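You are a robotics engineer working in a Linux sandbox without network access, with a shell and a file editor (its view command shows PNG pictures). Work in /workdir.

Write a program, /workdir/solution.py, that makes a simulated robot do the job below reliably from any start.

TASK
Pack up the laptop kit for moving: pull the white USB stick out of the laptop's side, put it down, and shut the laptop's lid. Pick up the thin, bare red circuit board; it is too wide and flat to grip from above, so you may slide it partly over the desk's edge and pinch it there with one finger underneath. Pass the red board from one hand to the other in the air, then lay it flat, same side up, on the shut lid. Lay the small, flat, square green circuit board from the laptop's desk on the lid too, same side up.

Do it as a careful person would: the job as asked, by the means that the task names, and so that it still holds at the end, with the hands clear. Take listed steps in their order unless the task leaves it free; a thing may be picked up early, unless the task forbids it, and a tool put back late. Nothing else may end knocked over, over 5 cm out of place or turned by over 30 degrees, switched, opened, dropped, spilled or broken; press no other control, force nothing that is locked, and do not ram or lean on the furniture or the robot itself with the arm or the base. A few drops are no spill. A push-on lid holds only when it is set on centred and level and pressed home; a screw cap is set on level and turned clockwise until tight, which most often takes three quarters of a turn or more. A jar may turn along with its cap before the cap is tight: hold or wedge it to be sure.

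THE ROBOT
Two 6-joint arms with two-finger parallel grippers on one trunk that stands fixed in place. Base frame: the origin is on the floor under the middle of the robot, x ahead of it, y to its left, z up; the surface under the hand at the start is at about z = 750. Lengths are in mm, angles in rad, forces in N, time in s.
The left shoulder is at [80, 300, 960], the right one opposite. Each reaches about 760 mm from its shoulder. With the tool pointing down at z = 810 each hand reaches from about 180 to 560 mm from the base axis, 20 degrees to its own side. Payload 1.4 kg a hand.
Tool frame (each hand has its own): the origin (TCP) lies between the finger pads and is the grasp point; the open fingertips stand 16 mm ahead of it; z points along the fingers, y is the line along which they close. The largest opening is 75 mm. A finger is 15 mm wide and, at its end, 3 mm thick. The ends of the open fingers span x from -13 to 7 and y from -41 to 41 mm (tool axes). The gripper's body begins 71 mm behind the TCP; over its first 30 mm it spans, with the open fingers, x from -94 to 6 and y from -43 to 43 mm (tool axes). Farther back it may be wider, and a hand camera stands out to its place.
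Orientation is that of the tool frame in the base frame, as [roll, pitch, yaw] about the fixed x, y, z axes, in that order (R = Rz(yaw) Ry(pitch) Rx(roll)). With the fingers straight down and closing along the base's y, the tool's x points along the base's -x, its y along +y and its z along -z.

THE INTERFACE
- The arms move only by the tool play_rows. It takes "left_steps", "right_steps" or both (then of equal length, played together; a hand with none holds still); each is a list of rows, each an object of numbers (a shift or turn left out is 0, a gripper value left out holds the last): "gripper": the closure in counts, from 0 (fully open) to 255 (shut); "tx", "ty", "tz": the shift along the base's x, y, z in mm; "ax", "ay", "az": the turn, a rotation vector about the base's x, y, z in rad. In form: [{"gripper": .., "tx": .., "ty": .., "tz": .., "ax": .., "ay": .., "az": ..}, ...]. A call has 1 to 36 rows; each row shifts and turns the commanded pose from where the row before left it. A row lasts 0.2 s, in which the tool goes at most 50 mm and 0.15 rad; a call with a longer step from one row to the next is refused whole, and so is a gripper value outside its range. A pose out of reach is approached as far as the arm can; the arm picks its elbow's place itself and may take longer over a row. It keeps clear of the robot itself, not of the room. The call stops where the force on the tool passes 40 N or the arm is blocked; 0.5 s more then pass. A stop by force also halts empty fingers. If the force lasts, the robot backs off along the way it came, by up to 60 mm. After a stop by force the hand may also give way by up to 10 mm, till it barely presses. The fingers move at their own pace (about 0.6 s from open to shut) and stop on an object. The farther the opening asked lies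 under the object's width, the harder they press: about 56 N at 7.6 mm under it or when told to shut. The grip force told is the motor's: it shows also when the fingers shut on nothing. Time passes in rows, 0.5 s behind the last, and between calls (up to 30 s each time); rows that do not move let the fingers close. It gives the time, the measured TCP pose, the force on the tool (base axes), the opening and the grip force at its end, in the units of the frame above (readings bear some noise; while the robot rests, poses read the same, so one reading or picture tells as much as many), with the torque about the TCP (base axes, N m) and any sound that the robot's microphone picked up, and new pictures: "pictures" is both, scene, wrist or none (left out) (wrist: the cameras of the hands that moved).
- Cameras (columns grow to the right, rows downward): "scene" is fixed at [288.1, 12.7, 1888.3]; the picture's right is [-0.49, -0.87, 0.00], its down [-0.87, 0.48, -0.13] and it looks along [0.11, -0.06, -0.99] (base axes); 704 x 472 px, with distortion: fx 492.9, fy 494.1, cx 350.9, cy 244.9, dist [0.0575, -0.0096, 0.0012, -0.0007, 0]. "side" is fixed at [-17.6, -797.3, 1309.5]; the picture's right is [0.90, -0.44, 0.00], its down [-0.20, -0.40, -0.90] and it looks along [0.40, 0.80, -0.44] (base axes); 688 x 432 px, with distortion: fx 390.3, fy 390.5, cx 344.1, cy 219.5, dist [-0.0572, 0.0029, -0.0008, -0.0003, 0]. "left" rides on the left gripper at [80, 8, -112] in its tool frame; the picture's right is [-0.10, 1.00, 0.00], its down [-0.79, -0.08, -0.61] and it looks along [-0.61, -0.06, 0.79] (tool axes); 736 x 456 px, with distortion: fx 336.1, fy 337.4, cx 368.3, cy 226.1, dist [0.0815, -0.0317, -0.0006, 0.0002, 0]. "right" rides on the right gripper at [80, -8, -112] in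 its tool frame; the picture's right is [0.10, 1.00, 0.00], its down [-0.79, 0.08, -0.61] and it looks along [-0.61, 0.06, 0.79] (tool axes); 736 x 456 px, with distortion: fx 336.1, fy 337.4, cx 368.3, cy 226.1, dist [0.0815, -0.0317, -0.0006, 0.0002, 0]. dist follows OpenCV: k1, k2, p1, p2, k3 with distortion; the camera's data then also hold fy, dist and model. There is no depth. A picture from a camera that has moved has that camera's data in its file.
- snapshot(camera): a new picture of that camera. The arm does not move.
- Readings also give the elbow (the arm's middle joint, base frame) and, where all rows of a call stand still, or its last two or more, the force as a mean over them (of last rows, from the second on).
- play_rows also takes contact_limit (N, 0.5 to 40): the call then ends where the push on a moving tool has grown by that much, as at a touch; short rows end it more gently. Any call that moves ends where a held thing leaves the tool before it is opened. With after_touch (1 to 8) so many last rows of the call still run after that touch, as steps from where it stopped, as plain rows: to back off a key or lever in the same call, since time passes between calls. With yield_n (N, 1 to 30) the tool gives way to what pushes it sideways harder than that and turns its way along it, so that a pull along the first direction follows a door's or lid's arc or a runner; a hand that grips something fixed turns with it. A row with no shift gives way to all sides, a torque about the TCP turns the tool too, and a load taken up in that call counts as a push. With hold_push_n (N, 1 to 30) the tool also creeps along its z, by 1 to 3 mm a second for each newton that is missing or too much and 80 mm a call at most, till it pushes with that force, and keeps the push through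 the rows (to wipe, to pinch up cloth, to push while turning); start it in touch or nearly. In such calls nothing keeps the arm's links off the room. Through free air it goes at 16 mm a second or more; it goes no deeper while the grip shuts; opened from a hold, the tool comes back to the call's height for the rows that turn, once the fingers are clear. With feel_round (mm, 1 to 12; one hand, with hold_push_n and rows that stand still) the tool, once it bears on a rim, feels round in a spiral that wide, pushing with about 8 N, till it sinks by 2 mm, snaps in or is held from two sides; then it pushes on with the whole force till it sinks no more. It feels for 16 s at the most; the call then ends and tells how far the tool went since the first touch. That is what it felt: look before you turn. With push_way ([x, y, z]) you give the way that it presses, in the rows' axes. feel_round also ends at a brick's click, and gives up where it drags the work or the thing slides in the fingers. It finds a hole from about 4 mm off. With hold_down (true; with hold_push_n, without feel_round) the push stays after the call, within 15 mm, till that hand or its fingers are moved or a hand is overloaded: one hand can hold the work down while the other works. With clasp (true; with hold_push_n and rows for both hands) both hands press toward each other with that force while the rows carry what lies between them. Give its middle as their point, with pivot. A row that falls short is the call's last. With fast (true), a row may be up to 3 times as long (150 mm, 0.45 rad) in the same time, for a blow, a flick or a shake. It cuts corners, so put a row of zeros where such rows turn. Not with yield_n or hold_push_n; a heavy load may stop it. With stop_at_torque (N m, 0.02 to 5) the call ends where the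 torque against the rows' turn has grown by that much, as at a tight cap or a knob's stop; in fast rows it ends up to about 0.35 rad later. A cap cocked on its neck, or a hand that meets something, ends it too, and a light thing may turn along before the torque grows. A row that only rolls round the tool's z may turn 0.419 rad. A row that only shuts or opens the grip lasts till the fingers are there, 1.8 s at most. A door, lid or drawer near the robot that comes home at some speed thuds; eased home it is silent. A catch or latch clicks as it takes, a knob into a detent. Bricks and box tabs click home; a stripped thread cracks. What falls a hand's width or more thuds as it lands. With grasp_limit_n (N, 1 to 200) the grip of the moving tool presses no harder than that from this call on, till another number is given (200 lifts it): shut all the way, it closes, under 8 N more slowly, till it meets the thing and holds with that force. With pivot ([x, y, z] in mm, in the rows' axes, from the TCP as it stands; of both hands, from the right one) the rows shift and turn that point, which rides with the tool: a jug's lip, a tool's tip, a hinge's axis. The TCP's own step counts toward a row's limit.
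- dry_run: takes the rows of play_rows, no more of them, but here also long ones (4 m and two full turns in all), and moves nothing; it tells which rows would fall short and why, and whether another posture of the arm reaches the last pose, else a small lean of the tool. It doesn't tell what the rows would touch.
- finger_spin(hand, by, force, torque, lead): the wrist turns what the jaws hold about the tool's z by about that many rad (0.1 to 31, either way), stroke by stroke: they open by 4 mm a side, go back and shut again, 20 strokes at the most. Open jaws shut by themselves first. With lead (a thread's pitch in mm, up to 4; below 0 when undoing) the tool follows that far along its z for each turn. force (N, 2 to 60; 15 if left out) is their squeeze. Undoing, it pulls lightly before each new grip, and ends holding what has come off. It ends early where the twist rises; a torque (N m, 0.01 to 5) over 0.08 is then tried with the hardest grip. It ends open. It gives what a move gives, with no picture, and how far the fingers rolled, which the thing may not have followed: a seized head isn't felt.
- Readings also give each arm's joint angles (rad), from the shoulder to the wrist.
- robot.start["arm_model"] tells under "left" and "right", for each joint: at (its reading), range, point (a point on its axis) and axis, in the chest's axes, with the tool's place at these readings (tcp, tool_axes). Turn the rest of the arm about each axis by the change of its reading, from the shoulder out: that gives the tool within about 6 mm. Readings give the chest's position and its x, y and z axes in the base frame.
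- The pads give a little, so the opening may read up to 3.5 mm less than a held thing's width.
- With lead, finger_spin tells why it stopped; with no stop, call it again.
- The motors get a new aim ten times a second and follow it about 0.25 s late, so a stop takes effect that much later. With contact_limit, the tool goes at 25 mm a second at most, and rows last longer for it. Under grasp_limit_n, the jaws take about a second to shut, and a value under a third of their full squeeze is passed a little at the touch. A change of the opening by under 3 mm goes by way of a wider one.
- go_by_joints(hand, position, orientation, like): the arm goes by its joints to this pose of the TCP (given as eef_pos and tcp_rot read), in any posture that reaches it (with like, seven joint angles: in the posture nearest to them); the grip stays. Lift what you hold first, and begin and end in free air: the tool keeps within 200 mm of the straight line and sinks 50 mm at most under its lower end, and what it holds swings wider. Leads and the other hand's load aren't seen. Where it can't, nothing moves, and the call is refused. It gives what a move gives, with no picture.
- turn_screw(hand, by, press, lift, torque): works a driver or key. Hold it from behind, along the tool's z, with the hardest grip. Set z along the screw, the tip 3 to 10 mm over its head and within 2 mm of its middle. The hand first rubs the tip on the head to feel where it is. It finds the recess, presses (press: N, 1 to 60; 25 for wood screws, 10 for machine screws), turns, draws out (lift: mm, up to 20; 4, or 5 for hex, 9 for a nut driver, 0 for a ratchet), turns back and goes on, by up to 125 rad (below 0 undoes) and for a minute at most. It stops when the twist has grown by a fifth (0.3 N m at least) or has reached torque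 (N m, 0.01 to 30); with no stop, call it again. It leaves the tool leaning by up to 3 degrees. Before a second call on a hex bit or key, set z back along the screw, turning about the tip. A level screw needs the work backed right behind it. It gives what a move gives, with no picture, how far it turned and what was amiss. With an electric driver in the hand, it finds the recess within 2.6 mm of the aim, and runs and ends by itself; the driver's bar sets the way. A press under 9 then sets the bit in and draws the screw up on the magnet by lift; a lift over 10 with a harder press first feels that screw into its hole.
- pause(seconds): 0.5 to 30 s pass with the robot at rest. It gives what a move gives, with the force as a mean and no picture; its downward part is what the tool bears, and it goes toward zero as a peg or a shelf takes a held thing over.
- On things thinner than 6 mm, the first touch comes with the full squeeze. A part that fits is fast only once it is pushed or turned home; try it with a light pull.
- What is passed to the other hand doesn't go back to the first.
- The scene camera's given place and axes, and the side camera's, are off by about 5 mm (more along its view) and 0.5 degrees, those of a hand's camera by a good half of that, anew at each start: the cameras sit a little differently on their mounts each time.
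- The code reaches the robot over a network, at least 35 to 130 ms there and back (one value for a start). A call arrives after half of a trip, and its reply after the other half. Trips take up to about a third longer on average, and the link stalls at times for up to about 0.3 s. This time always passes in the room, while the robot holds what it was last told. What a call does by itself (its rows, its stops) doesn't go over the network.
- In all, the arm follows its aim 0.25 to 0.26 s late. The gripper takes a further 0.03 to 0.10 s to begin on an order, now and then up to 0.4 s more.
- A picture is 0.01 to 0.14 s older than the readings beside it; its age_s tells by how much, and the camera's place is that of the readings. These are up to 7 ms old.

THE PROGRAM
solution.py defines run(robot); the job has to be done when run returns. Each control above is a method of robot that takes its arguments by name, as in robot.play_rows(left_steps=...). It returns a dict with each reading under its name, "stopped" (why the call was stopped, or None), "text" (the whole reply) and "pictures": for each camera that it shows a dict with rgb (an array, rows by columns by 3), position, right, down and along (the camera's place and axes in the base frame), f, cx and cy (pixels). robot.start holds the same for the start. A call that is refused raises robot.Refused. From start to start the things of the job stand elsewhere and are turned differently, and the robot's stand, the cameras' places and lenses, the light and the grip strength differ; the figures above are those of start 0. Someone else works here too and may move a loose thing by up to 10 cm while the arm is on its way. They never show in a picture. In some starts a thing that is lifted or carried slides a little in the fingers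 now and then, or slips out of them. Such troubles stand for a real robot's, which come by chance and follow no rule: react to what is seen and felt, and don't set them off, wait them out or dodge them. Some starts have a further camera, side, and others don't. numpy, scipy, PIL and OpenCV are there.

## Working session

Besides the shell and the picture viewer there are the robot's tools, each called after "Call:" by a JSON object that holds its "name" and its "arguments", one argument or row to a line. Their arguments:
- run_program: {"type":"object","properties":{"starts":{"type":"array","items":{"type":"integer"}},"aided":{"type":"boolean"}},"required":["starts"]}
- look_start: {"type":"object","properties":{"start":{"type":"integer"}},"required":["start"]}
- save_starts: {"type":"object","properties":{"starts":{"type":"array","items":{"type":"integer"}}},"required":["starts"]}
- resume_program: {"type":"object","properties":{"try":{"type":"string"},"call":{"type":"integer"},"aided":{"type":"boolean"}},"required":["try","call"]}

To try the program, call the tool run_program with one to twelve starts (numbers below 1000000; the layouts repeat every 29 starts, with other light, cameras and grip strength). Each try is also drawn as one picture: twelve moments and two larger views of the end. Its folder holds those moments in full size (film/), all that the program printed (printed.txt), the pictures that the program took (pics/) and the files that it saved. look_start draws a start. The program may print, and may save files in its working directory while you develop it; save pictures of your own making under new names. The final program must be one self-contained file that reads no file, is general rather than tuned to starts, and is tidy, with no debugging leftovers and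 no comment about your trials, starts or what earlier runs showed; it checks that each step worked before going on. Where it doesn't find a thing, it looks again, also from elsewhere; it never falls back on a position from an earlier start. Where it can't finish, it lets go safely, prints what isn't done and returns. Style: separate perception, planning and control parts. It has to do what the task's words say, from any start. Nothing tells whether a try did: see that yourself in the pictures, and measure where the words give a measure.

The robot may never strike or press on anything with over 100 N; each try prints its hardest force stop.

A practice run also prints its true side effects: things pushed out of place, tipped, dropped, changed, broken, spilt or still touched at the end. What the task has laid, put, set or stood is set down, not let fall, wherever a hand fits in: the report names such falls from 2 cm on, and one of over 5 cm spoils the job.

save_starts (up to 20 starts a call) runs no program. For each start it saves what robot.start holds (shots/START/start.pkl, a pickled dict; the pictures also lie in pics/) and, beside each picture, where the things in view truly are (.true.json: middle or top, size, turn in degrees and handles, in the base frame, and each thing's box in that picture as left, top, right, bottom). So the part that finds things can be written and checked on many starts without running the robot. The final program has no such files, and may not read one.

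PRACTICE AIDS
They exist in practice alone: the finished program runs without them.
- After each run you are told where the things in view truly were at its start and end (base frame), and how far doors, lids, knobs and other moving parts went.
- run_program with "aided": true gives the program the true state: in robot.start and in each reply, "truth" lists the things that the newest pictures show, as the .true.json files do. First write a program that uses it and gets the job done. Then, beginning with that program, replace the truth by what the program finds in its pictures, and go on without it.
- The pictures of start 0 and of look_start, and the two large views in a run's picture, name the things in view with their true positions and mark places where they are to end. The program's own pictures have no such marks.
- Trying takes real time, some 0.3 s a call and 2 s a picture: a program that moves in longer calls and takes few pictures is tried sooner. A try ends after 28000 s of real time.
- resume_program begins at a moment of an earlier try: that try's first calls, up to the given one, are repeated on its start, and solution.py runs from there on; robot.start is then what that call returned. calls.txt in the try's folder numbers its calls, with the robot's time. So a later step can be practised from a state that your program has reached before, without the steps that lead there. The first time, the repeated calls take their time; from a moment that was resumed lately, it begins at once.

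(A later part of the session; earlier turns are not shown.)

```bash
cd /workdir && ls -la . src && wc -l src/*.py && cat src/a_head.py src/b_see.py
```

```text
.:
total 45448
drwxr-xr-x  8 agent agent     4096 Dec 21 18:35 .
drwxr-xr-x 22 root  root      4096 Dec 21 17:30 ..
-rw-r--r--  1 agent agent      704 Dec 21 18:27 S.py
-rw-r--r--  1 agent agent      229 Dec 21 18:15 build.py
-rw-r--r--  1 agent agent   927771 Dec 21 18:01 calfit.pkl
-rw-r--r--  1 agent agent 45366467 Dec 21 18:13 cands.pkl
-rw-r--r--  1 agent agent     2039 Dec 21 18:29 dev_head.py
-rw-r--r--  1 agent agent      665 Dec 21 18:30 dry.py
-rw-r--r--  1 agent agent     1575 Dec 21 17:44 kin.py
-rw-r--r--  1 agent agent     2463 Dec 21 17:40 lib.py
-rw-r--r--  1 agent agent      762 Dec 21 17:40 mont.py
-rw-r--r--  1 agent agent     5010 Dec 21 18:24 old_job.py
drwxr-xr-x  2 agent agent     4096 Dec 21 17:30 pics
-rw-r--r--  1 agent agent      671 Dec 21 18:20 plot.py
drwxr-xr-x 15 agent agent     4096 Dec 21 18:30 runs
drwxr-xr-x 42 agent agent     4096 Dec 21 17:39 shots
-rw-r--r--  1 agent agent    41422 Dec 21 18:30 solution.py
drwxr-xr-x  2 agent agent     4096 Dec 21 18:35 src
drwxr-xr-x  3 agent agent     4096 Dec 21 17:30 start0
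-rw-r--r--  1 agent agent     1419 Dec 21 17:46 t1.py
-rw-r--r--  1 agent agent     1896 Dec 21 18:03 t10.py
-rw-r--r--  1 agent agent      796 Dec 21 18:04 t11.py
-rw-r--r--  1 agent agent      844 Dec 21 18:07 t12.py
-rw-r--r--  1 agent agent     1035 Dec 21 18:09 t13.py
-rw-r--r--  1 agent agent     2215 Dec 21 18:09 t14.py
-rw-r--r--  1 agent agent     1572 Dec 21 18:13 t15.py
-rw-r--r--  1 agent agent     1178 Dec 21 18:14 t16.py
-rw-r--r--  1 agent agent      585 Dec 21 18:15 t17.py
-rw-r--r--  1 agent agent      242 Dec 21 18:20 t18.py
-rw-r--r--  1 agent agent     1007 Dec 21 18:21 t19.py
-rw-r--r--  1 agent agent     2526 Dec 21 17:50 t2.py
-rw-r--r--  1 agent agent      978 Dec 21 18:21 t20.py
-rw-r--r--  1 agent agent      772 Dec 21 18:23 t21.py
-rw-r--r--  1 agent agent      369 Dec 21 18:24 t22.py
-rw-r--r--  1 agent agent     1041 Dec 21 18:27 t23.py
-rw-r--r--  1 agent agent     2201 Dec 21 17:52 t3.py
-rw-r--r--  1 agent agent      975 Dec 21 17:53 t4.py
-rw-r--r--  1 agent agent     1149 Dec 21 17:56 t5.py
-rw-r--r--  1 agent agent     1213 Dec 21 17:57 t6.py
-rw-r--r--  1 agent agent      975 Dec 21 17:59 t7.py
-rw-r--r--  1 agent agent     2039 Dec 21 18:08 t8.py
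-rw-r--r--  1 agent agent      799 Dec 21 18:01 t9.py
-rw-r--r--  1 agent agent      921 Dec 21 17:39 tab.py
drwxr-xr-x  2 agent agent     4096 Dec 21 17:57 v
-rw-r--r--  1 agent agent      981 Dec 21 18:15 x1.py
-rw-r--r--  1 agent agent      547 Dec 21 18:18 x2.py
-rw-r--r--  1 agent agent      897 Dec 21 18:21 x3.py
-rw-r--r--  1 agent agent     1467 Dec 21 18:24 x4.py
-rw-r--r--  1 agent agent     2203 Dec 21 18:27 x5.py
-rw-r--r--  1 agent agent      878 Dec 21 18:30 x6.py

src:
total 64
drwxr-xr-x 2 agent agent  4096 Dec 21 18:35 .
drwxr-xr-x 8 agent agent  4096 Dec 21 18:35 ..
-rw-r--r-- 1 agent agent  3323 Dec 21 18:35 a_head.py
-rw-r--r-- 1 agent agent 15049 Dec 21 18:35 b_see.py
-rw-r--r-- 1 agent agent  7639 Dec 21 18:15 c_arm.py
-rw-r--r-- 1 agent agent  7829 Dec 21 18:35 d_plan.py
-rw-r--r-- 1 agent agent  9502 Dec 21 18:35 e_grips.py
-rw-r--r-- 1 agent agent  6460 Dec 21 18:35 f_control.py
  112 src/a_head.py
  322 src/b_see.py
  158 src/c_arm.py
  191 src/d_plan.py
  208 src/e_grips.py
  148 src/f_control.py
 1139 total
"""Pack up the laptop kit: unplug the stick, shut the lid, lay both boards on it.

Lengths are in mm and angles in rad; poses are 4 x 4 matrices in the base frame.
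The parts are: geometry, perception, arm model, planning, control and the job.
"""
import copy
import itertools

import cv2
import numpy as np
from scipy.optimize import least_squares
from scipy.spatial.distance import cdist
from scipy.spatial.transform import Rotation

# The things' own measures. A flat thing's frame lies in the middle of its top
# face, with x along the first of its two lengths. The laptop's frame lies in
# the middle of its keyboard, with x toward the hinge and y toward its left side.
KEYBOARD = (114.0, 341.0)
DECK_HEIGHT, DECK_FRONT, DECK_BACK, LAPTOP_WIDTH = 22.5, -137.0, 120.0, 358.0
HINGE = (112.6, 0.0, 2.5)
LID_LENGTH, LID_THICKNESS, LID_STOP = 250.0, 8.0, np.radians(109)
SCREEN, SCREEN_FROM_HINGE = (200.0, 344.0), 138.0
STICK, STICK_THICKNESS, PORT_DEPTH = (60.0, 24.0), 9.0, 7.5
BOARD_SIZES = {"red": (100.0, 70.0), "green": (60.0, 44.0)}
BOARD_THICKNESS = 4.6

# The robot's own measures.
NOMINAL_DESK = 750.0
FULL_GAP = 75.0
FINGERTIP = np.array([5.8, 39.0, 15.2])
SIDE_SIGN = {"left": 1, "right": -1}


class Trouble(Exception):
    """A step cannot be done."""


# ======================================================================
# Geometry
# ======================================================================

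X, Y, Z = np.eye(3)
DOWN = np.diag([-1.0, 1.0, -1.0])


def unit(vector):
    vector = np.asarray(vector, float)
    return vector / np.linalg.norm(vector, axis=-1, keepdims=True)


def turn(vector):
    """The matrix of a rotation vector."""
    return cv2.Rodrigues(np.asarray(vector, float))[0]


def turn_vector(matrix):
    return Rotation.from_matrix(matrix).as_rotvec()


def pose(position=(0, 0, 0), axes=np.eye(3)):
    result = np.eye(4)
    result[:3, :3], result[:3, 3] = axes, position
    return result


def flat_pose(x, y, z, yaw):
    return pose((x, y, z), turn(yaw * Z))


def yaw_of(frame):
    return np.arctan2(frame[1, 0], frame[0, 0])


def inverse(frame):
    return pose(-frame[:3, :3].T @ frame[:3, 3], frame[:3, :3].T)


def place(frame, points):
    """Points of a frame, given in its parent."""
    return np.asarray(points, float) @ frame[:3, :3].T + frame[:3, 3]


def shifted(frame, shift):
    return pose(shift) @ frame


def nudged(frame, change):
    """A frame shifted and turned about its own origin by six numbers."""
    return pose(frame[:3, 3] + change[:3], turn(change[3:]) @ frame[:3, :3])


def pivoted(frame, point, vector):
    """A frame turned about one of its own points, by a rotation vector in its own axes."""
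    return frame @ pose(point, turn(vector)) @ pose(-np.asarray(point, float))


def difference(start, end):
    """The six numbers that nudge one frame into another."""
    return np.r_[end[:3, 3] - start[:3, 3], turn_vector(end[:3, :3] @ start[:3, :3].T)]


def wrap(angle, period=2 * np.pi):
    return (angle + period / 2) % period - period / 2


def corners(size):
    """A rectangle's corners in its own frame, counter-clockwise."""
    return np.array([[1, 1, 0], [-1, 1, 0], [-1, -1, 0], [1, -1, 0]]) * np.r_[size, 0] / 2


def grid_points(xs, ys):
    return np.stack(np.meshgrid(xs, ys, [0.0], indexing="ij"), -1)[:, :, 0]


# ======================================================================
# Perception
# ======================================================================

class View:
    """A picture, the best known pose of its camera, and the pixels that show the room."""

    def __init__(self, picture, frame=None, hidden=None):
        self.rgb = np.asarray(picture["rgb"])[:, :, :3].astype(np.float32)
        self.lens = np.array([[picture["f"], 0, picture["cx"]],
                              [0, picture.get("fy", picture["f"]), picture["cy"]], [0, 0, 1.0]])
        self.distortion = np.array(picture.get("dist", np.zeros(5)), float)
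        self.frame = self.given_frame(picture) if frame is None else frame
        self.clear = np.ones(self.rgb.shape[:2], np.float32)
        if hidden is not None:
            self.clear[hidden] = 0

    @staticmethod
    def given_frame(picture):
        left, _, right = np.linalg.svd(np.array([picture[k] for k in ("right", "down", "along")]).T)
        return pose(picture["position"], left @ right)

    def project(self, points):
        """The pixels of points; those outside the lens's field go far off the picture."""
        local = place(inverse(self.frame), points)
        depth = np.maximum(local[..., 2], 1e-3)
        x, y = local[..., 0] / depth, local[..., 1] / depth
        k1, k2, p1, p2, k3 = self.distortion
        r2 = np.minimum(x * x + y * y, 2.0)
        gain = 1 + r2 * (k1 + r2 * (k2 + r2 * k3))
        u = x * gain + 2 * p1 * x * y + p2 * (r2 + 2 * x * x)
        v = y * gain + p1 * (r2 + 2 * y * y) + 2 * p2 * x * y
        pixels = np.stack([u, v], -1) * np.diag(self.lens)[:2] + self.lens[:2, 2]
        return np.where((r2 < 2.0)[..., None], pixels, -1e4)

    def bearings(self, pixels):
        """Unit rays through pixels, in the camera's own frame."""
        flat = cv2.undistortPointsIter(np.asarray(pixels, float).reshape(-1, 1, 2), self.lens,
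                                       self.distortion, None, None, (3, 20, 1e-8)).reshape(-1, 2)
        return unit(np.c_[flat, np.ones(len(flat))])

    def pixels_per_mm(self, point):
        return self.lens[0, 0] / np.linalg.norm(point - self.frame[:3, 3])

    def hide(self, balls):
        """Mark the pixels that show some balls (x, y, z, radius)."""
        for ball, pixel in zip(balls, self.project(balls[:, :3])):
            if pixel.min() > -1000:
                radius = int((ball[3] + 10) * self.pixels_per_mm(ball[:3]))
                cv2.circle(self.clear, (int(pixel[0]), int(pixel[1])), radius, 0.0, -1)

    @staticmethod
    def sample(image, pixels):
        pixels = pixels.astype(np.float32)
        return cv2.remap(image, pixels[..., 0], pixels[..., 1], cv2.INTER_LINEAR)

    def colours(self):
        """Smoothed red, green and blue, with the colour cast of the light taken out."""
        smooth = cv2.GaussianBlur(self.rgb, (0, 0), 0.8)
        pixels = smooth[::4, ::4].reshape(-1, 3)
        level = pixels.mean(1)
        pale = (np.ptp(pixels, axis=1) < 0.22 * level) & (level > 90) & (pixels.max(1) < 250)
        white = np.median(pixels[pale], 0) if pale.sum() > 300 else np.ones(3)
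        return cv2.split(smooth * (white.mean() / white).astype(np.float32))


def ramp(value, low, high):
    return np.clip((value - low) / (high - low), 0, 1)


def redness(view):
    red, green, blue = view.colours()
    return ramp((red - np.maximum(green, blue)) / (red + 20), 0.08, 0.22)


def greenness(view):
    red, green, blue = view.colours()
    return ramp((green - np.maximum(red, 0.85 * blue + 0.15 * red)) / (green + 20), 0.04, 0.16)


def keyboard_blue(view):
    red, green, blue = view.colours()
    return ramp(blue - red, 10, 22) * ramp(green / (blue + 1), 0.42, 0.55) * ramp(green, 45, 70)


def screen_blue(view):
    red, green, blue = view.colours()
    return ramp((blue - red) / (blue + 20), 0.1, 0.2)


def paleness(view, around):
    """How much lighter than the desk round a level frame each pixel is."""
    light = sum(view.colours())
    pixels = view.project(place(around, grid_points(*[np.arange(-60, 61, 5.0)] * 2)))
    seen = view.sample(light, pixels)[view.sample(view.clear, pixels) > 0.99]
    if not len(seen):
        return 0 * light
    return ramp(light / np.median(seen[seen >= 0.55 * seen.max()]), 0.9, 1.15).astype(np.float32)


def search_rectangle(view, likeness, size, plane, reach, yaws, step=2.0):
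    """The place in a plane where a rectangle of this likeness fits best, and how well (0 to 1).

    The search covers +-reach round the plane's origin.
    """
    border = 8.0
    half = int((np.hypot(*size) / 2 + border) / step) + 1
    counts = [int(r / step) for r in reach]
    grid = grid_points(*[np.arange(-n - half, n + half + 1) * step for n in counts])
    pixels = view.project(place(plane, grid))
    seen = view.sample(view.clear, pixels)
    like = view.sample(likeness, pixels) * seen
    u, v = np.mgrid[-half:half + 1, -half:half + 1] * step
    best = (plane, -1.0)
    for yaw in yaws:
        out = np.maximum(abs(u * np.cos(yaw) + v * np.sin(yaw)) - size[0] / 2,
                         abs(v * np.cos(yaw) - u * np.sin(yaw)) - size[1] / 2)
        inside, ring = out < 0, (out >= 0) & (out < border)
        kernel = ((inside * 1.0 - ring) / inside.sum()).astype(np.float32)
        fit = cv2.matchTemplate(like - 0.25 * seen, kernel, cv2.TM_CCORR)
        i, j = np.unravel_index(fit.argmax(), fit.shape)
        if fit[i, j] > best[1]:
            best = (plane @ flat_pose((i - counts[0]) * step, (j - counts[1]) * step, 0, yaw), fit[i, j])
    return best


def edge_points(view, start, end, outward, span, likeness=None, count=24):
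    """Pixels of the edge that runs within span pixels of a line between two points.

    With a likeness the edge is where that falls off outward, else where the colour changes most.
    """
    along = start + np.linspace(0.05, 0.95, count)[:, None] * (end - start)
    middle = view.project(along)
    tangent = view.project(along + 0.01 * (end - start)) - middle
    normal = tangent[:, ::-1] * [1, -1] / (np.linalg.norm(tangent, axis=1, keepdims=True) + 1e-9)
    normal *= np.sign(((view.project(along + outward) - middle) * normal).sum(1))[:, None]
    offsets = np.arange(-span - 1.5, span + 1.6, 0.5)
    pixels = middle[:, None] + normal[:, None] * offsets[None, :, None]
    sideways = normal[:, None, ::-1] * [1, -1]
    image = view.rgb if likeness is None else likeness
    profile = np.mean([view.sample(image, pixels + k * sideways) for k in (-2, -1, 0, 1, 2)], 0)
    if likeness is None:
        slope = np.linalg.norm(profile[:, 4:] - profile[:, :-4], axis=2) / 120
    else:
        slope = cv2.blur(profile, (9, 1))
        slope = 3 * (slope[:, :-4] - slope[:, 4:])
    seen = cv2.erode(view.sample(view.clear, pixels), np.ones((1, 9)))[:, 2:-2] > 0.99
    slope = np.where(seen, slope, 0)
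    rows, peak = np.arange(count), slope[:, 1:-1].argmax(1) + 1
    before, top, after = (slope[rows, peak + k] for k in (-1, 0, 1))
    good = (top > 0.2) & (top >= np.maximum(before, after)) & (np.minimum(before, after) > 0)
    fine = 0.25 * (before - after) / np.minimum(before - 2 * top + after, -1e-6)
    return (middle + normal * (offsets[peak + 2] + fine)[:, None])[good]


def outline_rays(view, frame, size, span, likeness=None):
    """For each side of a rectangle, the camera's rays to its edge."""
    points = corners(size)
    rays = []
    for start, end in zip(points, np.roll(points, -1, 0)):
        pixels = edge_points(view, place(frame, start), place(frame, end),
                             frame[:3, :3] @ unit(start + end), span, likeness)
        rays.append(view.bearings(pixels) if len(pixels) else np.zeros((0, 3)))
    return rays


def outline_misses(in_camera, size, rays):
    """For each side, the angles by which its rays miss a rectangle (positive outside)."""
    points = place(in_camera, corners(size))
    normals = unit(np.cross(points, np.roll(points, -1, 0)))
    return [side @ normal for side, normal in zip(rays, normals)]


class Outline:
    """A rectangle fitted to its edges in one picture."""

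    def __init__(self, view, likeness, size, guess, freedom, spans=(10, 5)):
        """freedom holds how far each of the six numbers of the pose may lie from the guess."""
        self.size, self.frame, self.rays = size, guess, []
        focal, to_camera, change = view.lens[0, 0], inverse(view.frame), np.zeros(6)

        def misses(change):
            frame = to_camera @ nudged(guess, change * freedom)
            return np.concatenate(outline_misses(frame, size, self.rays)) * focal

        for span, image in [(span, likeness) for span in spans] + [(3, None), (2, None)]:
            self.rays = outline_rays(view, self.frame, size, span, image)
            scale = 0.2 * span
            change = least_squares(lambda c: np.r_[scale * np.arcsinh(misses(c) / scale), 0.7 * c],
                                   change, loss="soft_l1", f_scale=scale, max_nfev=15).x
            self.frame = nudged(guess, change * freedom)
        self.in_camera = to_camera @ self.frame
        self.rays = [side[abs(miss) * focal < 0.9] for side, miss
                     in zip(self.rays, outline_misses(self.in_camera, size, self.rays))]
        self.support = np.array([len(side) for side in self.rays])

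    def sides_seen(self, points=6):
        return int((self.support >= points).sum())


def find_keyboard(view, guess, reach, yaw_range, freedom):
    """The keyboard's outline near a guess, or None."""
    likeness = keyboard_blue(view)
    yaws = np.arange(-yaw_range, yaw_range + 0.01, 0.05)
    rough, fit = search_rectangle(view, likeness, KEYBOARD, guess, reach, yaws, 3.0)
    if fit < 0.12:
        return None
    outline = Outline(view, likeness, KEYBOARD, rough, np.array(freedom), (25, 14, 6))
    return outline if outline.sides_seen(4) >= 3 else None


def finger_silhouette(views):
    """Where the open fingers are in a hand camera: they alone stay dark in all its pictures."""
    return cv2.GaussianBlur(np.max([view.rgb.max(2) for view in views], 0), (0, 0), 0.5)


def find_fingertip(brightest, near):
    """The pixel of the end of a finger that points up in the picture, or None."""
    zoom, half = 4, 24
    left, top = np.round(near).astype(int) - half
    patch = cv2.resize(brightest[top:top + 2 * half + 12, left:left + 2 * half], None,
                       fx=zoom, fy=zoom, interpolation=cv2.INTER_CUBIC)
    dark = np.percentile(patch, 4)
    level = np.percentile(patch, 60)
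    for _ in range(2):
        _, labels = cv2.connectedComponents((patch < (dark + level) / 2).astype(np.uint8))
        at_foot = labels[-1][labels[-1] > 0]
        if not len(at_foot):
            return None
        rows, columns = np.nonzero(labels == np.bincount(at_foot).argmax())
        first = rows.min()
        if first < 4 * zoom or level < dark + 30:
            return None
        middle = columns[rows < first + 3 * zoom].mean()
        level = np.median(patch[first - 4 * zoom:first - 2 * zoom,
                                max(int(middle) - 3 * zoom, 0):int(middle) + 3 * zoom])
    return np.array([left, top]) + (np.array([middle, first]) + 0.5) / zoom - 0.5


def find_lid_angle(view, desk):
    """The lid's angle that explains best how much of the keyboard and the screen is seen."""
    blue = (screen_blue(view) - 0.4) * view.clear

    def paint(canvas, frame, size, value):
        cv2.fillConvexPoly(canvas, (16 * view.project(place(frame, corners(size)))).astype(np.int32),
                           value, shift=4)

    def agreement(angle):
        canvas, lid = np.zeros(blue.shape, np.float32), desk.lid_frame(angle)
        paint(canvas, desk.keyboard, KEYBOARD, 1.0)
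        paint(canvas, lid @ pose(-LID_LENGTH / 2 * X), (LID_LENGTH, LAPTOP_WIDTH), 0.0)
        if place(inverse(lid), view.frame[:3, 3])[2] < 0:
            paint(canvas, lid @ pose(-SCREEN_FROM_HINGE * X), SCREEN, 1.0)
        return (canvas * blue).sum()

    return max(np.linspace(0, LID_STOP, 56), key=agreement)


def find_stick(view, guess, reach, yaw_range):
    """The frame of the white stick's body near a guess, or None."""
    likeness = paleness(view, guess)
    rough, fit = search_rectangle(view, likeness, STICK, guess, reach,
                                  np.arange(-yaw_range, yaw_range + 0.01, 0.1), 1.0)
    return rough if fit > 0.35 else None


BOARD_LIKENESS = {"red": redness, "green": greenness}
ON_A_LEVEL = np.array([4, 4, 0.15, 0.002, 0.002, 0.08])
IN_THE_AIR = np.array([4, 4, 4, 0.05, 0.05, 0.08])


def find_board(view, colour, plane, reach, freedom=ON_A_LEVEL):
    """The outline of a board that lies in or near a plane, within reach of its origin, or None."""
    size, likeness = BOARD_SIZES[colour], BOARD_LIKENESS[colour](view)
    rough, fit = search_rectangle(view, likeness, size, plane, reach, np.radians(range(-90, 90, 5)), 2.5)
    if fit < 0.3:
        return None
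    scale = view.pixels_per_mm(rough[:3, 3])
    outline = Outline(view, likeness, size, rough, freedom, (max(6 * scale, 4), max(2.5 * scale, 3)))
    return outline if outline.sides_seen() >= 3 and outline.support.sum() >= 40 else None


def find_desk_edge(view, height, x_range, y_range):
    """A frame on the desk's front edge, with x pointing onto the desk, or None.

    The edge is the farthest long straight line across the area at which the colour changes.
    """
    step, middle = 0.5, np.mean(y_range)
    xs, ys = np.arange(*x_range, step), np.arange(*y_range, 4.0)
    lines = []
    for slope in np.arange(-0.15, 0.151, 0.005):
        points = grid_points(xs, ys) + height * Z + (slope * (ys - middle))[:, None] * X
        pixels = view.project(points)
        colours, seen = view.sample(view.rgb, pixels), view.sample(view.clear, pixels) > 0.99
        seen = seen[6:] & seen[:-6]
        change = np.minimum(np.linalg.norm(colours[6:] - colours[:-6], axis=2), 200) * seen
        covered = (change > 30).sum(1) > np.maximum(0.55 * seen.sum(1), 20)
        lines.append((covered * change.sum(1), slope))
    strength = np.array([line for line, _ in lines])
    found = np.flatnonzero(strength.max(0))
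    if not len(found):
        return None
    strength[:, :max(found[-1] - 10, 0)] = 0
    best, at = np.unravel_index(strength.argmax(), strength.shape)
    return flat_pose(xs[at + 3], middle, height, -np.arctan(lines[best][1]))


def find_clutter(views, points):
    """For a grid of points on the desk: which are seen to be bare, and which to be covered."""
    bare, seen = np.zeros((2,) + points.shape[:2], bool)
    for view in views:
        pixels = view.project(points)
        colours = view.sample(cv2.merge(view.colours()), pixels)
        clear = view.sample(view.clear, pixels) > 0.99
        if clear.any():
            light = colours.max(2)
            plain = (light > 0.45 * np.percentile(light[clear], 70)) & (np.ptp(colours, axis=2) < 0.22 * light)
            bare |= clear & plain
            seen |= clear
    return bare, seen & ~bare
```

```bash
cd /workdir && cat src/c_arm.py src/d_plan.py
```

```text
# ======================================================================
# Arm model and its calibration
# ======================================================================

JOINTS = [0, 1, 3, 4, 5, 6]
LINK_MASSES = np.array([0.0, 1.47, 0.98, 0.47, 0.4, 0.6])
JOINT_GIVE = np.radians([0, 0.05, 0.1, 0.12, 0.05, 0])
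JOINT_PLAY = np.radians([0, 0, 0, 0.14, 0.08, 0.1])
JOINT_NOISE = np.radians([0.2, 0.06, 0.06, 0.1, 0.1, 0.1])
# How far the joints' zeros (6), the camera's mount (6), the joints' give (3) and the
# tool's place at the home readings (3) may be off.
ERROR_SPREAD = np.r_[np.radians([0.6, 0.7, 0.7, 4, 2.5, 2.5]), [3.0] * 3, [0.005] * 3,
                     [0.4] * 3, [2.5] * 3]


class ArmModel:
    """An arm's kinematics, with the errors that lie between its readings and its true pose."""

    def __init__(self, start, side):
        model = start["arm_model"][side]
        chest = pose(start["chest position"], np.array(start["chest axes"], float).T)
        self.home = np.array(model["at"])[JOINTS]
        self.limits = np.array(model["range"])[JOINTS].T
        self.points = place(chest, np.array(model["point"])[JOINTS])
        self.axes = unit(np.array(model["axis"])[JOINTS] @ chest[:3, :3].T)
        left, _, right = np.linalg.svd(np.array(model["tool_axes"]).T)
        self.home_tool = chest @ pose(model["tcp"], left @ right)
        read = pose(start[side + "_eef_pos"],
                    Rotation.from_euler("xyz", start[side + "_tcp_rot"]).as_matrix())
        self.given_mount = inverse(read) @ View.given_frame(start["pictures"][side])
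        p = self.points
        self.mass_centres = np.array([p[0], (p[1] + p[2]) / 2, (p[2] + p[3]) / 2, p[4],
                                      p[5] + 30 * Z, p[5] - 50 * Z])
        self.home_torques = self.gravity_torques(self.home)
        self.set_errors(np.zeros(len(ERROR_SPREAD)))

    def set_errors(self, errors):
        self.errors = errors
        at_home = self.read_pose(self.home + self.slip(self.home_torques))
        self.shift = self.home_tool[:3, 3] - at_home[:3, 3] + errors[15:]
        self.mount = nudged(self.given_mount, errors[6:12])

    def links(self, joints):
        """How each link has moved from its place at the home readings."""
        frame, frames = np.eye(4), []
        for point, axis, angle in zip(self.points, self.axes, joints - self.home):
            rotation = turn(axis * angle)
            frame = frame @ pose(point - rotation @ point, rotation)
            frames.append(frame)
        return np.array(frames)

    def hinges(self, links):
        """A point on each joint's axis, and that axis."""
        return (np.einsum("nij,nj->ni", links[:, :3, :3], self.points) + links[:, :3, 3],
                np.einsum("nij,nj->ni", links[:, :3, :3], self.axes))

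    def gravity_torques(self, joints):
        links = self.links(joints)
        points, axes = self.hinges(links)
        centres = np.einsum("nij,nj->ni", links[:, :3, :3], self.mass_centres) + links[:, :3, 3]
        beyond = np.cumsum(LINK_MASSES[::-1])[::-1, None]
        levers = np.cumsum((LINK_MASSES[:, None] * centres)[::-1], 0)[::-1] - beyond * points
        return (np.cross(levers / 1000, -9.81 * Z) * axes).sum(1)

    def slip(self, torques):
        """True joint angles less their readings."""
        give = JOINT_GIVE * (1 + np.r_[0, self.errors[12:15], 0, 0])
        return self.errors[:6] + give * torques + JOINT_PLAY * np.tanh(torques / 0.05)

    def true_joints(self, readings):
        return readings + self.slip(self.gravity_torques(readings))

    def readings_for(self, joints):
        return joints - self.slip(self.gravity_torques(joints - self.errors[:6]))

    def read_pose(self, readings):
        """The tool's pose as the robot itself reckons it."""
        return self.links(readings)[-1] @ self.home_tool

    def tool(self, joints):
        return shifted(self.read_pose(joints), self.shift)

    def solve(self, target, seed):
        """The joint angles near a seed that bring the tool to a pose, or None."""
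        joints, weights = np.array(seed, float), np.array([1, 1, 1, 200, 200, 200.0])
        target = shifted(target, -self.shift)
        for _ in range(40):
            links = self.links(joints)
            tool = links[-1] @ self.home_tool
            miss = difference(tool, target) * weights
            if np.linalg.norm(miss) < 0.05:
                return joints
            points, axes = self.hinges(links)
            slopes = np.c_[np.cross(axes, tool[:3, 3] - points), axes].T * weights[:, None]
            step = np.linalg.solve(slopes.T @ slopes + 20 * np.eye(6), slopes.T @ miss)
            joints = np.clip(joints + step * min(1, 0.5 / (abs(step).max() + 1e-9)),
                             *(self.limits + self.errors[:6]))
        return None


class Calibration:
    """Fits both arms' errors and the keyboard's place to what the hand cameras saw."""

    def __init__(self, models, keyboard):
        self.models, self.first_keyboard, self.keyboard = models, keyboard, keyboard
        self.sightings, self.fingertips = [], []
        self.values = np.zeros(len(models) * len(ERROR_SPREAD) + 4)

    def add_keyboard(self, side, readings, rays):
        """Keep a sighting, weighted for the noise of the pixels and the play of the joints."""
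        model = self.models[side]
        joints = model.true_joints(readings)
        misses = self.keyboard_misses(model, joints, rays)
        shakes = [self.keyboard_misses(model, joints + shake, rays) - misses for shake in np.diag(JOINT_NOISE)]
        sides = np.repeat(np.arange(4), [len(side) for side in rays])
        spread = (0.0015 ** 2 * np.eye(len(misses)) + 0.001 ** 2 * (sides[:, None] == sides)
                  + np.transpose(shakes) @ shakes)
        self.sightings.append((model, readings, model.gravity_torques(readings), rays,
                               np.linalg.inv(np.linalg.cholesky(spread))))

    def add_fingertip(self, side, point, ray):
        self.fingertips.append((self.models[side], point, ray))

    def keyboard_misses(self, model, joints, rays):
        camera = model.tool(joints) @ model.mount
        return np.concatenate(outline_misses(inverse(camera) @ self.keyboard, KEYBOARD, rays))

    def sighting_misses(self, model, readings, torques, rays, weights):
        return weights @ self.keyboard_misses(model, readings + model.slip(torques), rays)

    def apply(self, values):
        for model, errors in zip(self.models.values(), values[:-4].reshape(len(self.models), -1)):
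            model.set_errors(errors * ERROR_SPREAD)
        self.keyboard = nudged(self.first_keyboard, np.r_[values[-4:-1] * [12, 12, 4], 0, 0, values[-1] * 0.015])

    def misses(self, values):
        self.apply(values)
        parts = [values]
        parts += [self.sighting_misses(*sighting) for sighting in self.sightings]
        for model, point, ray in self.fingertips:
            parts.append((unit(place(inverse(model.mount), point)) - ray) / 0.0015)
        return np.concatenate(parts)

    def fit(self):
        self.values = least_squares(self.misses, self.values, loss="soft_l1", f_scale=3.0, max_nfev=12).x
        self.apply(self.values)

    def strays(self):
        """For each sighting, its misses as a multiple of those to be expected."""
        return np.array([np.sqrt(np.mean(self.sighting_misses(*sighting) ** 2)) for sighting in self.sightings])

    def fit_without_strays(self):
        self.fit()
        while len(self.sightings) > 1 and self.strays().max() > 1.2:
            del self.sightings[self.strays().argmax()]
            self.fit()


# ======================================================================
# Planning: clearances and routes
# ======================================================================

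STRAIGHTEST_ELBOW = 0.95


class Box:
    def __init__(self, low, high, frame=np.eye(4)):
        low, high = np.array(low, float), np.array(high, float)
        self.to_box, self.half = inverse(frame @ pose((low + high) / 2)), (high - low) / 2

    def distance(self, points):
        out = abs(place(self.to_box, points)) - self.half
        return np.linalg.norm(np.maximum(out, 0), axis=-1) + np.minimum(out.max(-1), 0)


CROSSBAR = Box((-110, -420, 785), (170, 420, 850))
POST = Box((-110, -50, 850), (-10, 50, 1900))


def ball_row(start, end, radius, spacing=20):
    """Balls (x, y, z, radius) along a line."""
    start, end = np.array(start, float), np.array(end, float)
    points = np.linspace(start, end, int(np.linalg.norm(end - start) / spacing) + 2)
    return np.c_[points, np.full(len(points), radius)]


def finger_balls(gap):
    """Both wedge-shaped fingers, in the tool's frame."""
    rows = []
    for sign in (-1, 1):
        for z, reach, thick in ((13, -8, 3), (2, -18, 7), (-12, -33, 11), (-26, -50, 15),
                                (-40, -68, 19), (-54, -88, 24), (-64, -90, 24)):
            for y in (gap / 2 + 1.5, gap / 2 + thick - 1.5):
                rows.append(ball_row((5.5, sign * y, z), (reach, sign * y, z), 1.5))
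    return np.vstack(rows)


def palm_balls(side):
    """The gripper's body and its camera, in the tool's frame."""
    lens = (80, 8 * SIDE_SIGN[side], -112)
    return np.vstack([ball_row((-8, y, -85), (-80, y, -85), 15) for y in (-29, 0, 29)]
                     + [ball_row((-44, 0, -110), (-44, 0, -175), 32), ball_row((0, 0, -120), lens, 12),
                        ball_row(lens, np.add(lens, (10, 0, -12)), 19)])


def board_balls(colour, frame):
    """A board's rim."""
    points = place(frame, corners(BOARD_SIZES[colour]) - BOARD_THICKNESS / 2 * Z)
    return np.vstack([ball_row(a, b, BOARD_THICKNESS / 2) for a, b in zip(points, np.roll(points, 1, 0))])


def board_box(colour, frame):
    half = corners(BOARD_SIZES[colour])[0]
    return Box(-half - BOARD_THICKNESS * Z, half + BOARD_THICKNESS * Z, frame)


def moved_balls(frame, balls):
    return np.c_[place(frame, balls[:, :3]), balls[:, 3]]


class Body:
    """An arm with its hand and what that holds, as balls."""

    def __init__(self, model, side):
        self.model, self.palm, p = model, palm_balls(side), model.points
        self.link_balls = {1: ball_row((p[1] + p[2]) / 2, p[2], 42, 40),
                           2: ball_row(p[2] + (30, 0, 52), p[3], 36, 40),
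                           3: np.vstack([ball_row(p[3], p[4], 34), ball_row(p[4], p[4] + 45 * X, 30)])}
        self.load = np.zeros((0, 4))
        self.set_gap(FULL_GAP)

    def set_gap(self, gap):
        self.fingers = finger_balls(gap)

    def opened(self, gap):
        """The same arm with another opening of its fingers."""
        body = copy.copy(self)
        body.set_gap(gap)
        return body

    def balls(self, joints):
        links = self.model.links(joints)
        hand = np.vstack([self.palm, self.fingers, self.load])
        parts = [moved_balls(links[k], balls) for k, balls in self.link_balls.items()]
        parts.append(moved_balls(links[-1] @ self.model.home_tool, hand))
        return np.vstack(parts) + np.r_[self.model.shift, 0]


def clearance(balls, boxes, others=None):
    """The least distance from some balls to boxes and to other balls."""
    least = min([(box.distance(balls[:, :3]) - balls[:, 3]).min() for box in boxes], default=np.inf)
    if others is not None:
        least = min(least, (cdist(balls[:, :3], others[:, :3]) - balls[:, 3:] - others[:, 3]).min())
    return least


def joint_room(model, joints):
    """How far a posture is from the joints' ends and from a stretched elbow."""
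    both = np.array([joints, joints - model.errors[:6]])
    return min((both - model.limits[0]).min(), (model.limits[1] - both).min(),
               joints[2] - STRAIGHTEST_ELBOW)


def posture_for(model, target):
    """The joint angles for a pose of the tool, or None."""
    toward = target[:3, 3] - 170 * target[:3, 2] - 44 * target[:3, 0] - model.points[0]
    seed = np.r_[np.arctan2(toward[1], toward[0]) * model.axes[0, 2], model.home[1:]]
    seed[5] += difference(model.tool(seed), target)[3:] @ model.hinges(model.links(seed))[1][5]
    return model.solve(target, np.clip(seed, *model.limits))


def comfort(body, tools, boxes, others=None, enough=25.0):
    """The least room that an arm has along some poses, with its joints' room counted as mm too."""
    model, least, joints = body.model, enough, None
    for tool in tools:
        joints = posture_for(model, tool) if joints is None else model.solve(tool, joints)
        if joints is None:
            return -np.inf
        least = min(least, 10 + 150 * joint_room(model, joints), clearance(body.balls(joints), boxes, others))
    return least


def best_of(options, score, what):
    """The option with the highest score, the earliest of equals; that score must be above zero."""
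    scores = [score(option) for option in options]
    if not scores or max(scores) <= 0:
        raise Trouble(f"there is no room to {what}")
    return options[int(np.argmax(scores))]


def joint_line(start, end, step=0.05):
    return np.linspace(start, end, int(abs(end - start).max() / step) + 2)[1:]


def straight_line(model, joints, targets, step=8.0):
    """Postures that take the tool through poses along straight lines, or None."""
    path, here = [], model.tool(joints)
    for target in targets:
        change = difference(here, target)
        count = int(max(np.linalg.norm(change[:3]), 150 * np.linalg.norm(change[3:])) / step) + 1
        for k in range(1, count + 1):
            joints = model.solve(nudged(here, change * k / count), joints)
            if joints is None:
                return None
            path.append(joints)
        here = target
    return path


def find_route(body, start, goal, boxes, others, margin=25.0):
    """Postures from one to another that keep clear of everything, or None."""
    model = body.model

    def room(joints):
        return clearance(body.balls(joints), boxes, others)

    ends = [(joints, model.tool(joints)[:3, 3], min(room(joints), margin) - 2) for joints in (start, goal)]

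    def free(path):
        for joints in path[::-1]:
            here = model.tool(joints)[:3, 3]
            if room(joints) < min([margin] + [least + 0.12 * np.linalg.norm(here - there)
                                              for _, there, least in ends]):
                return False
        return True

    def raised(joints):
        for shift in (0 * Z, 50 * Z, 110 * Z, 130 * Z - 50 * X, 190 * Z):
            path = straight_line(model, joints, [shifted(model.tool(joints), shift)], 15.0)
            if path is not None and free(path):
                yield path

    ups, downs = list(raised(start)), list(raised(goal))
    pairs = sorted(itertools.product(ups, downs), key=lambda pair: len(pair[0]) + len(pair[1]))
    for up, down in pairs:
        across = list(joint_line(up[-1], down[-1]))
        if free(across):
            return up + across + down[::-1] + [goal]
    random = np.random.default_rng(0)
    for attempt in range(150 if pairs else 0):
        up, down = pairs[attempt % len(pairs)]
        via = (up[-1] + down[-1]) / 2 + [0, -0.3, 0, 0, 0, 0] + random.normal(0, 0.15 + 0.003 * attempt, 6)
        if joint_room(model, via) > 0.05 and room(via) > margin:
            across = list(joint_line(up[-1], via)) + list(joint_line(via, down[-1]))
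            if free(across):
                return up + across + down[::-1] + [goal]
    return None
```

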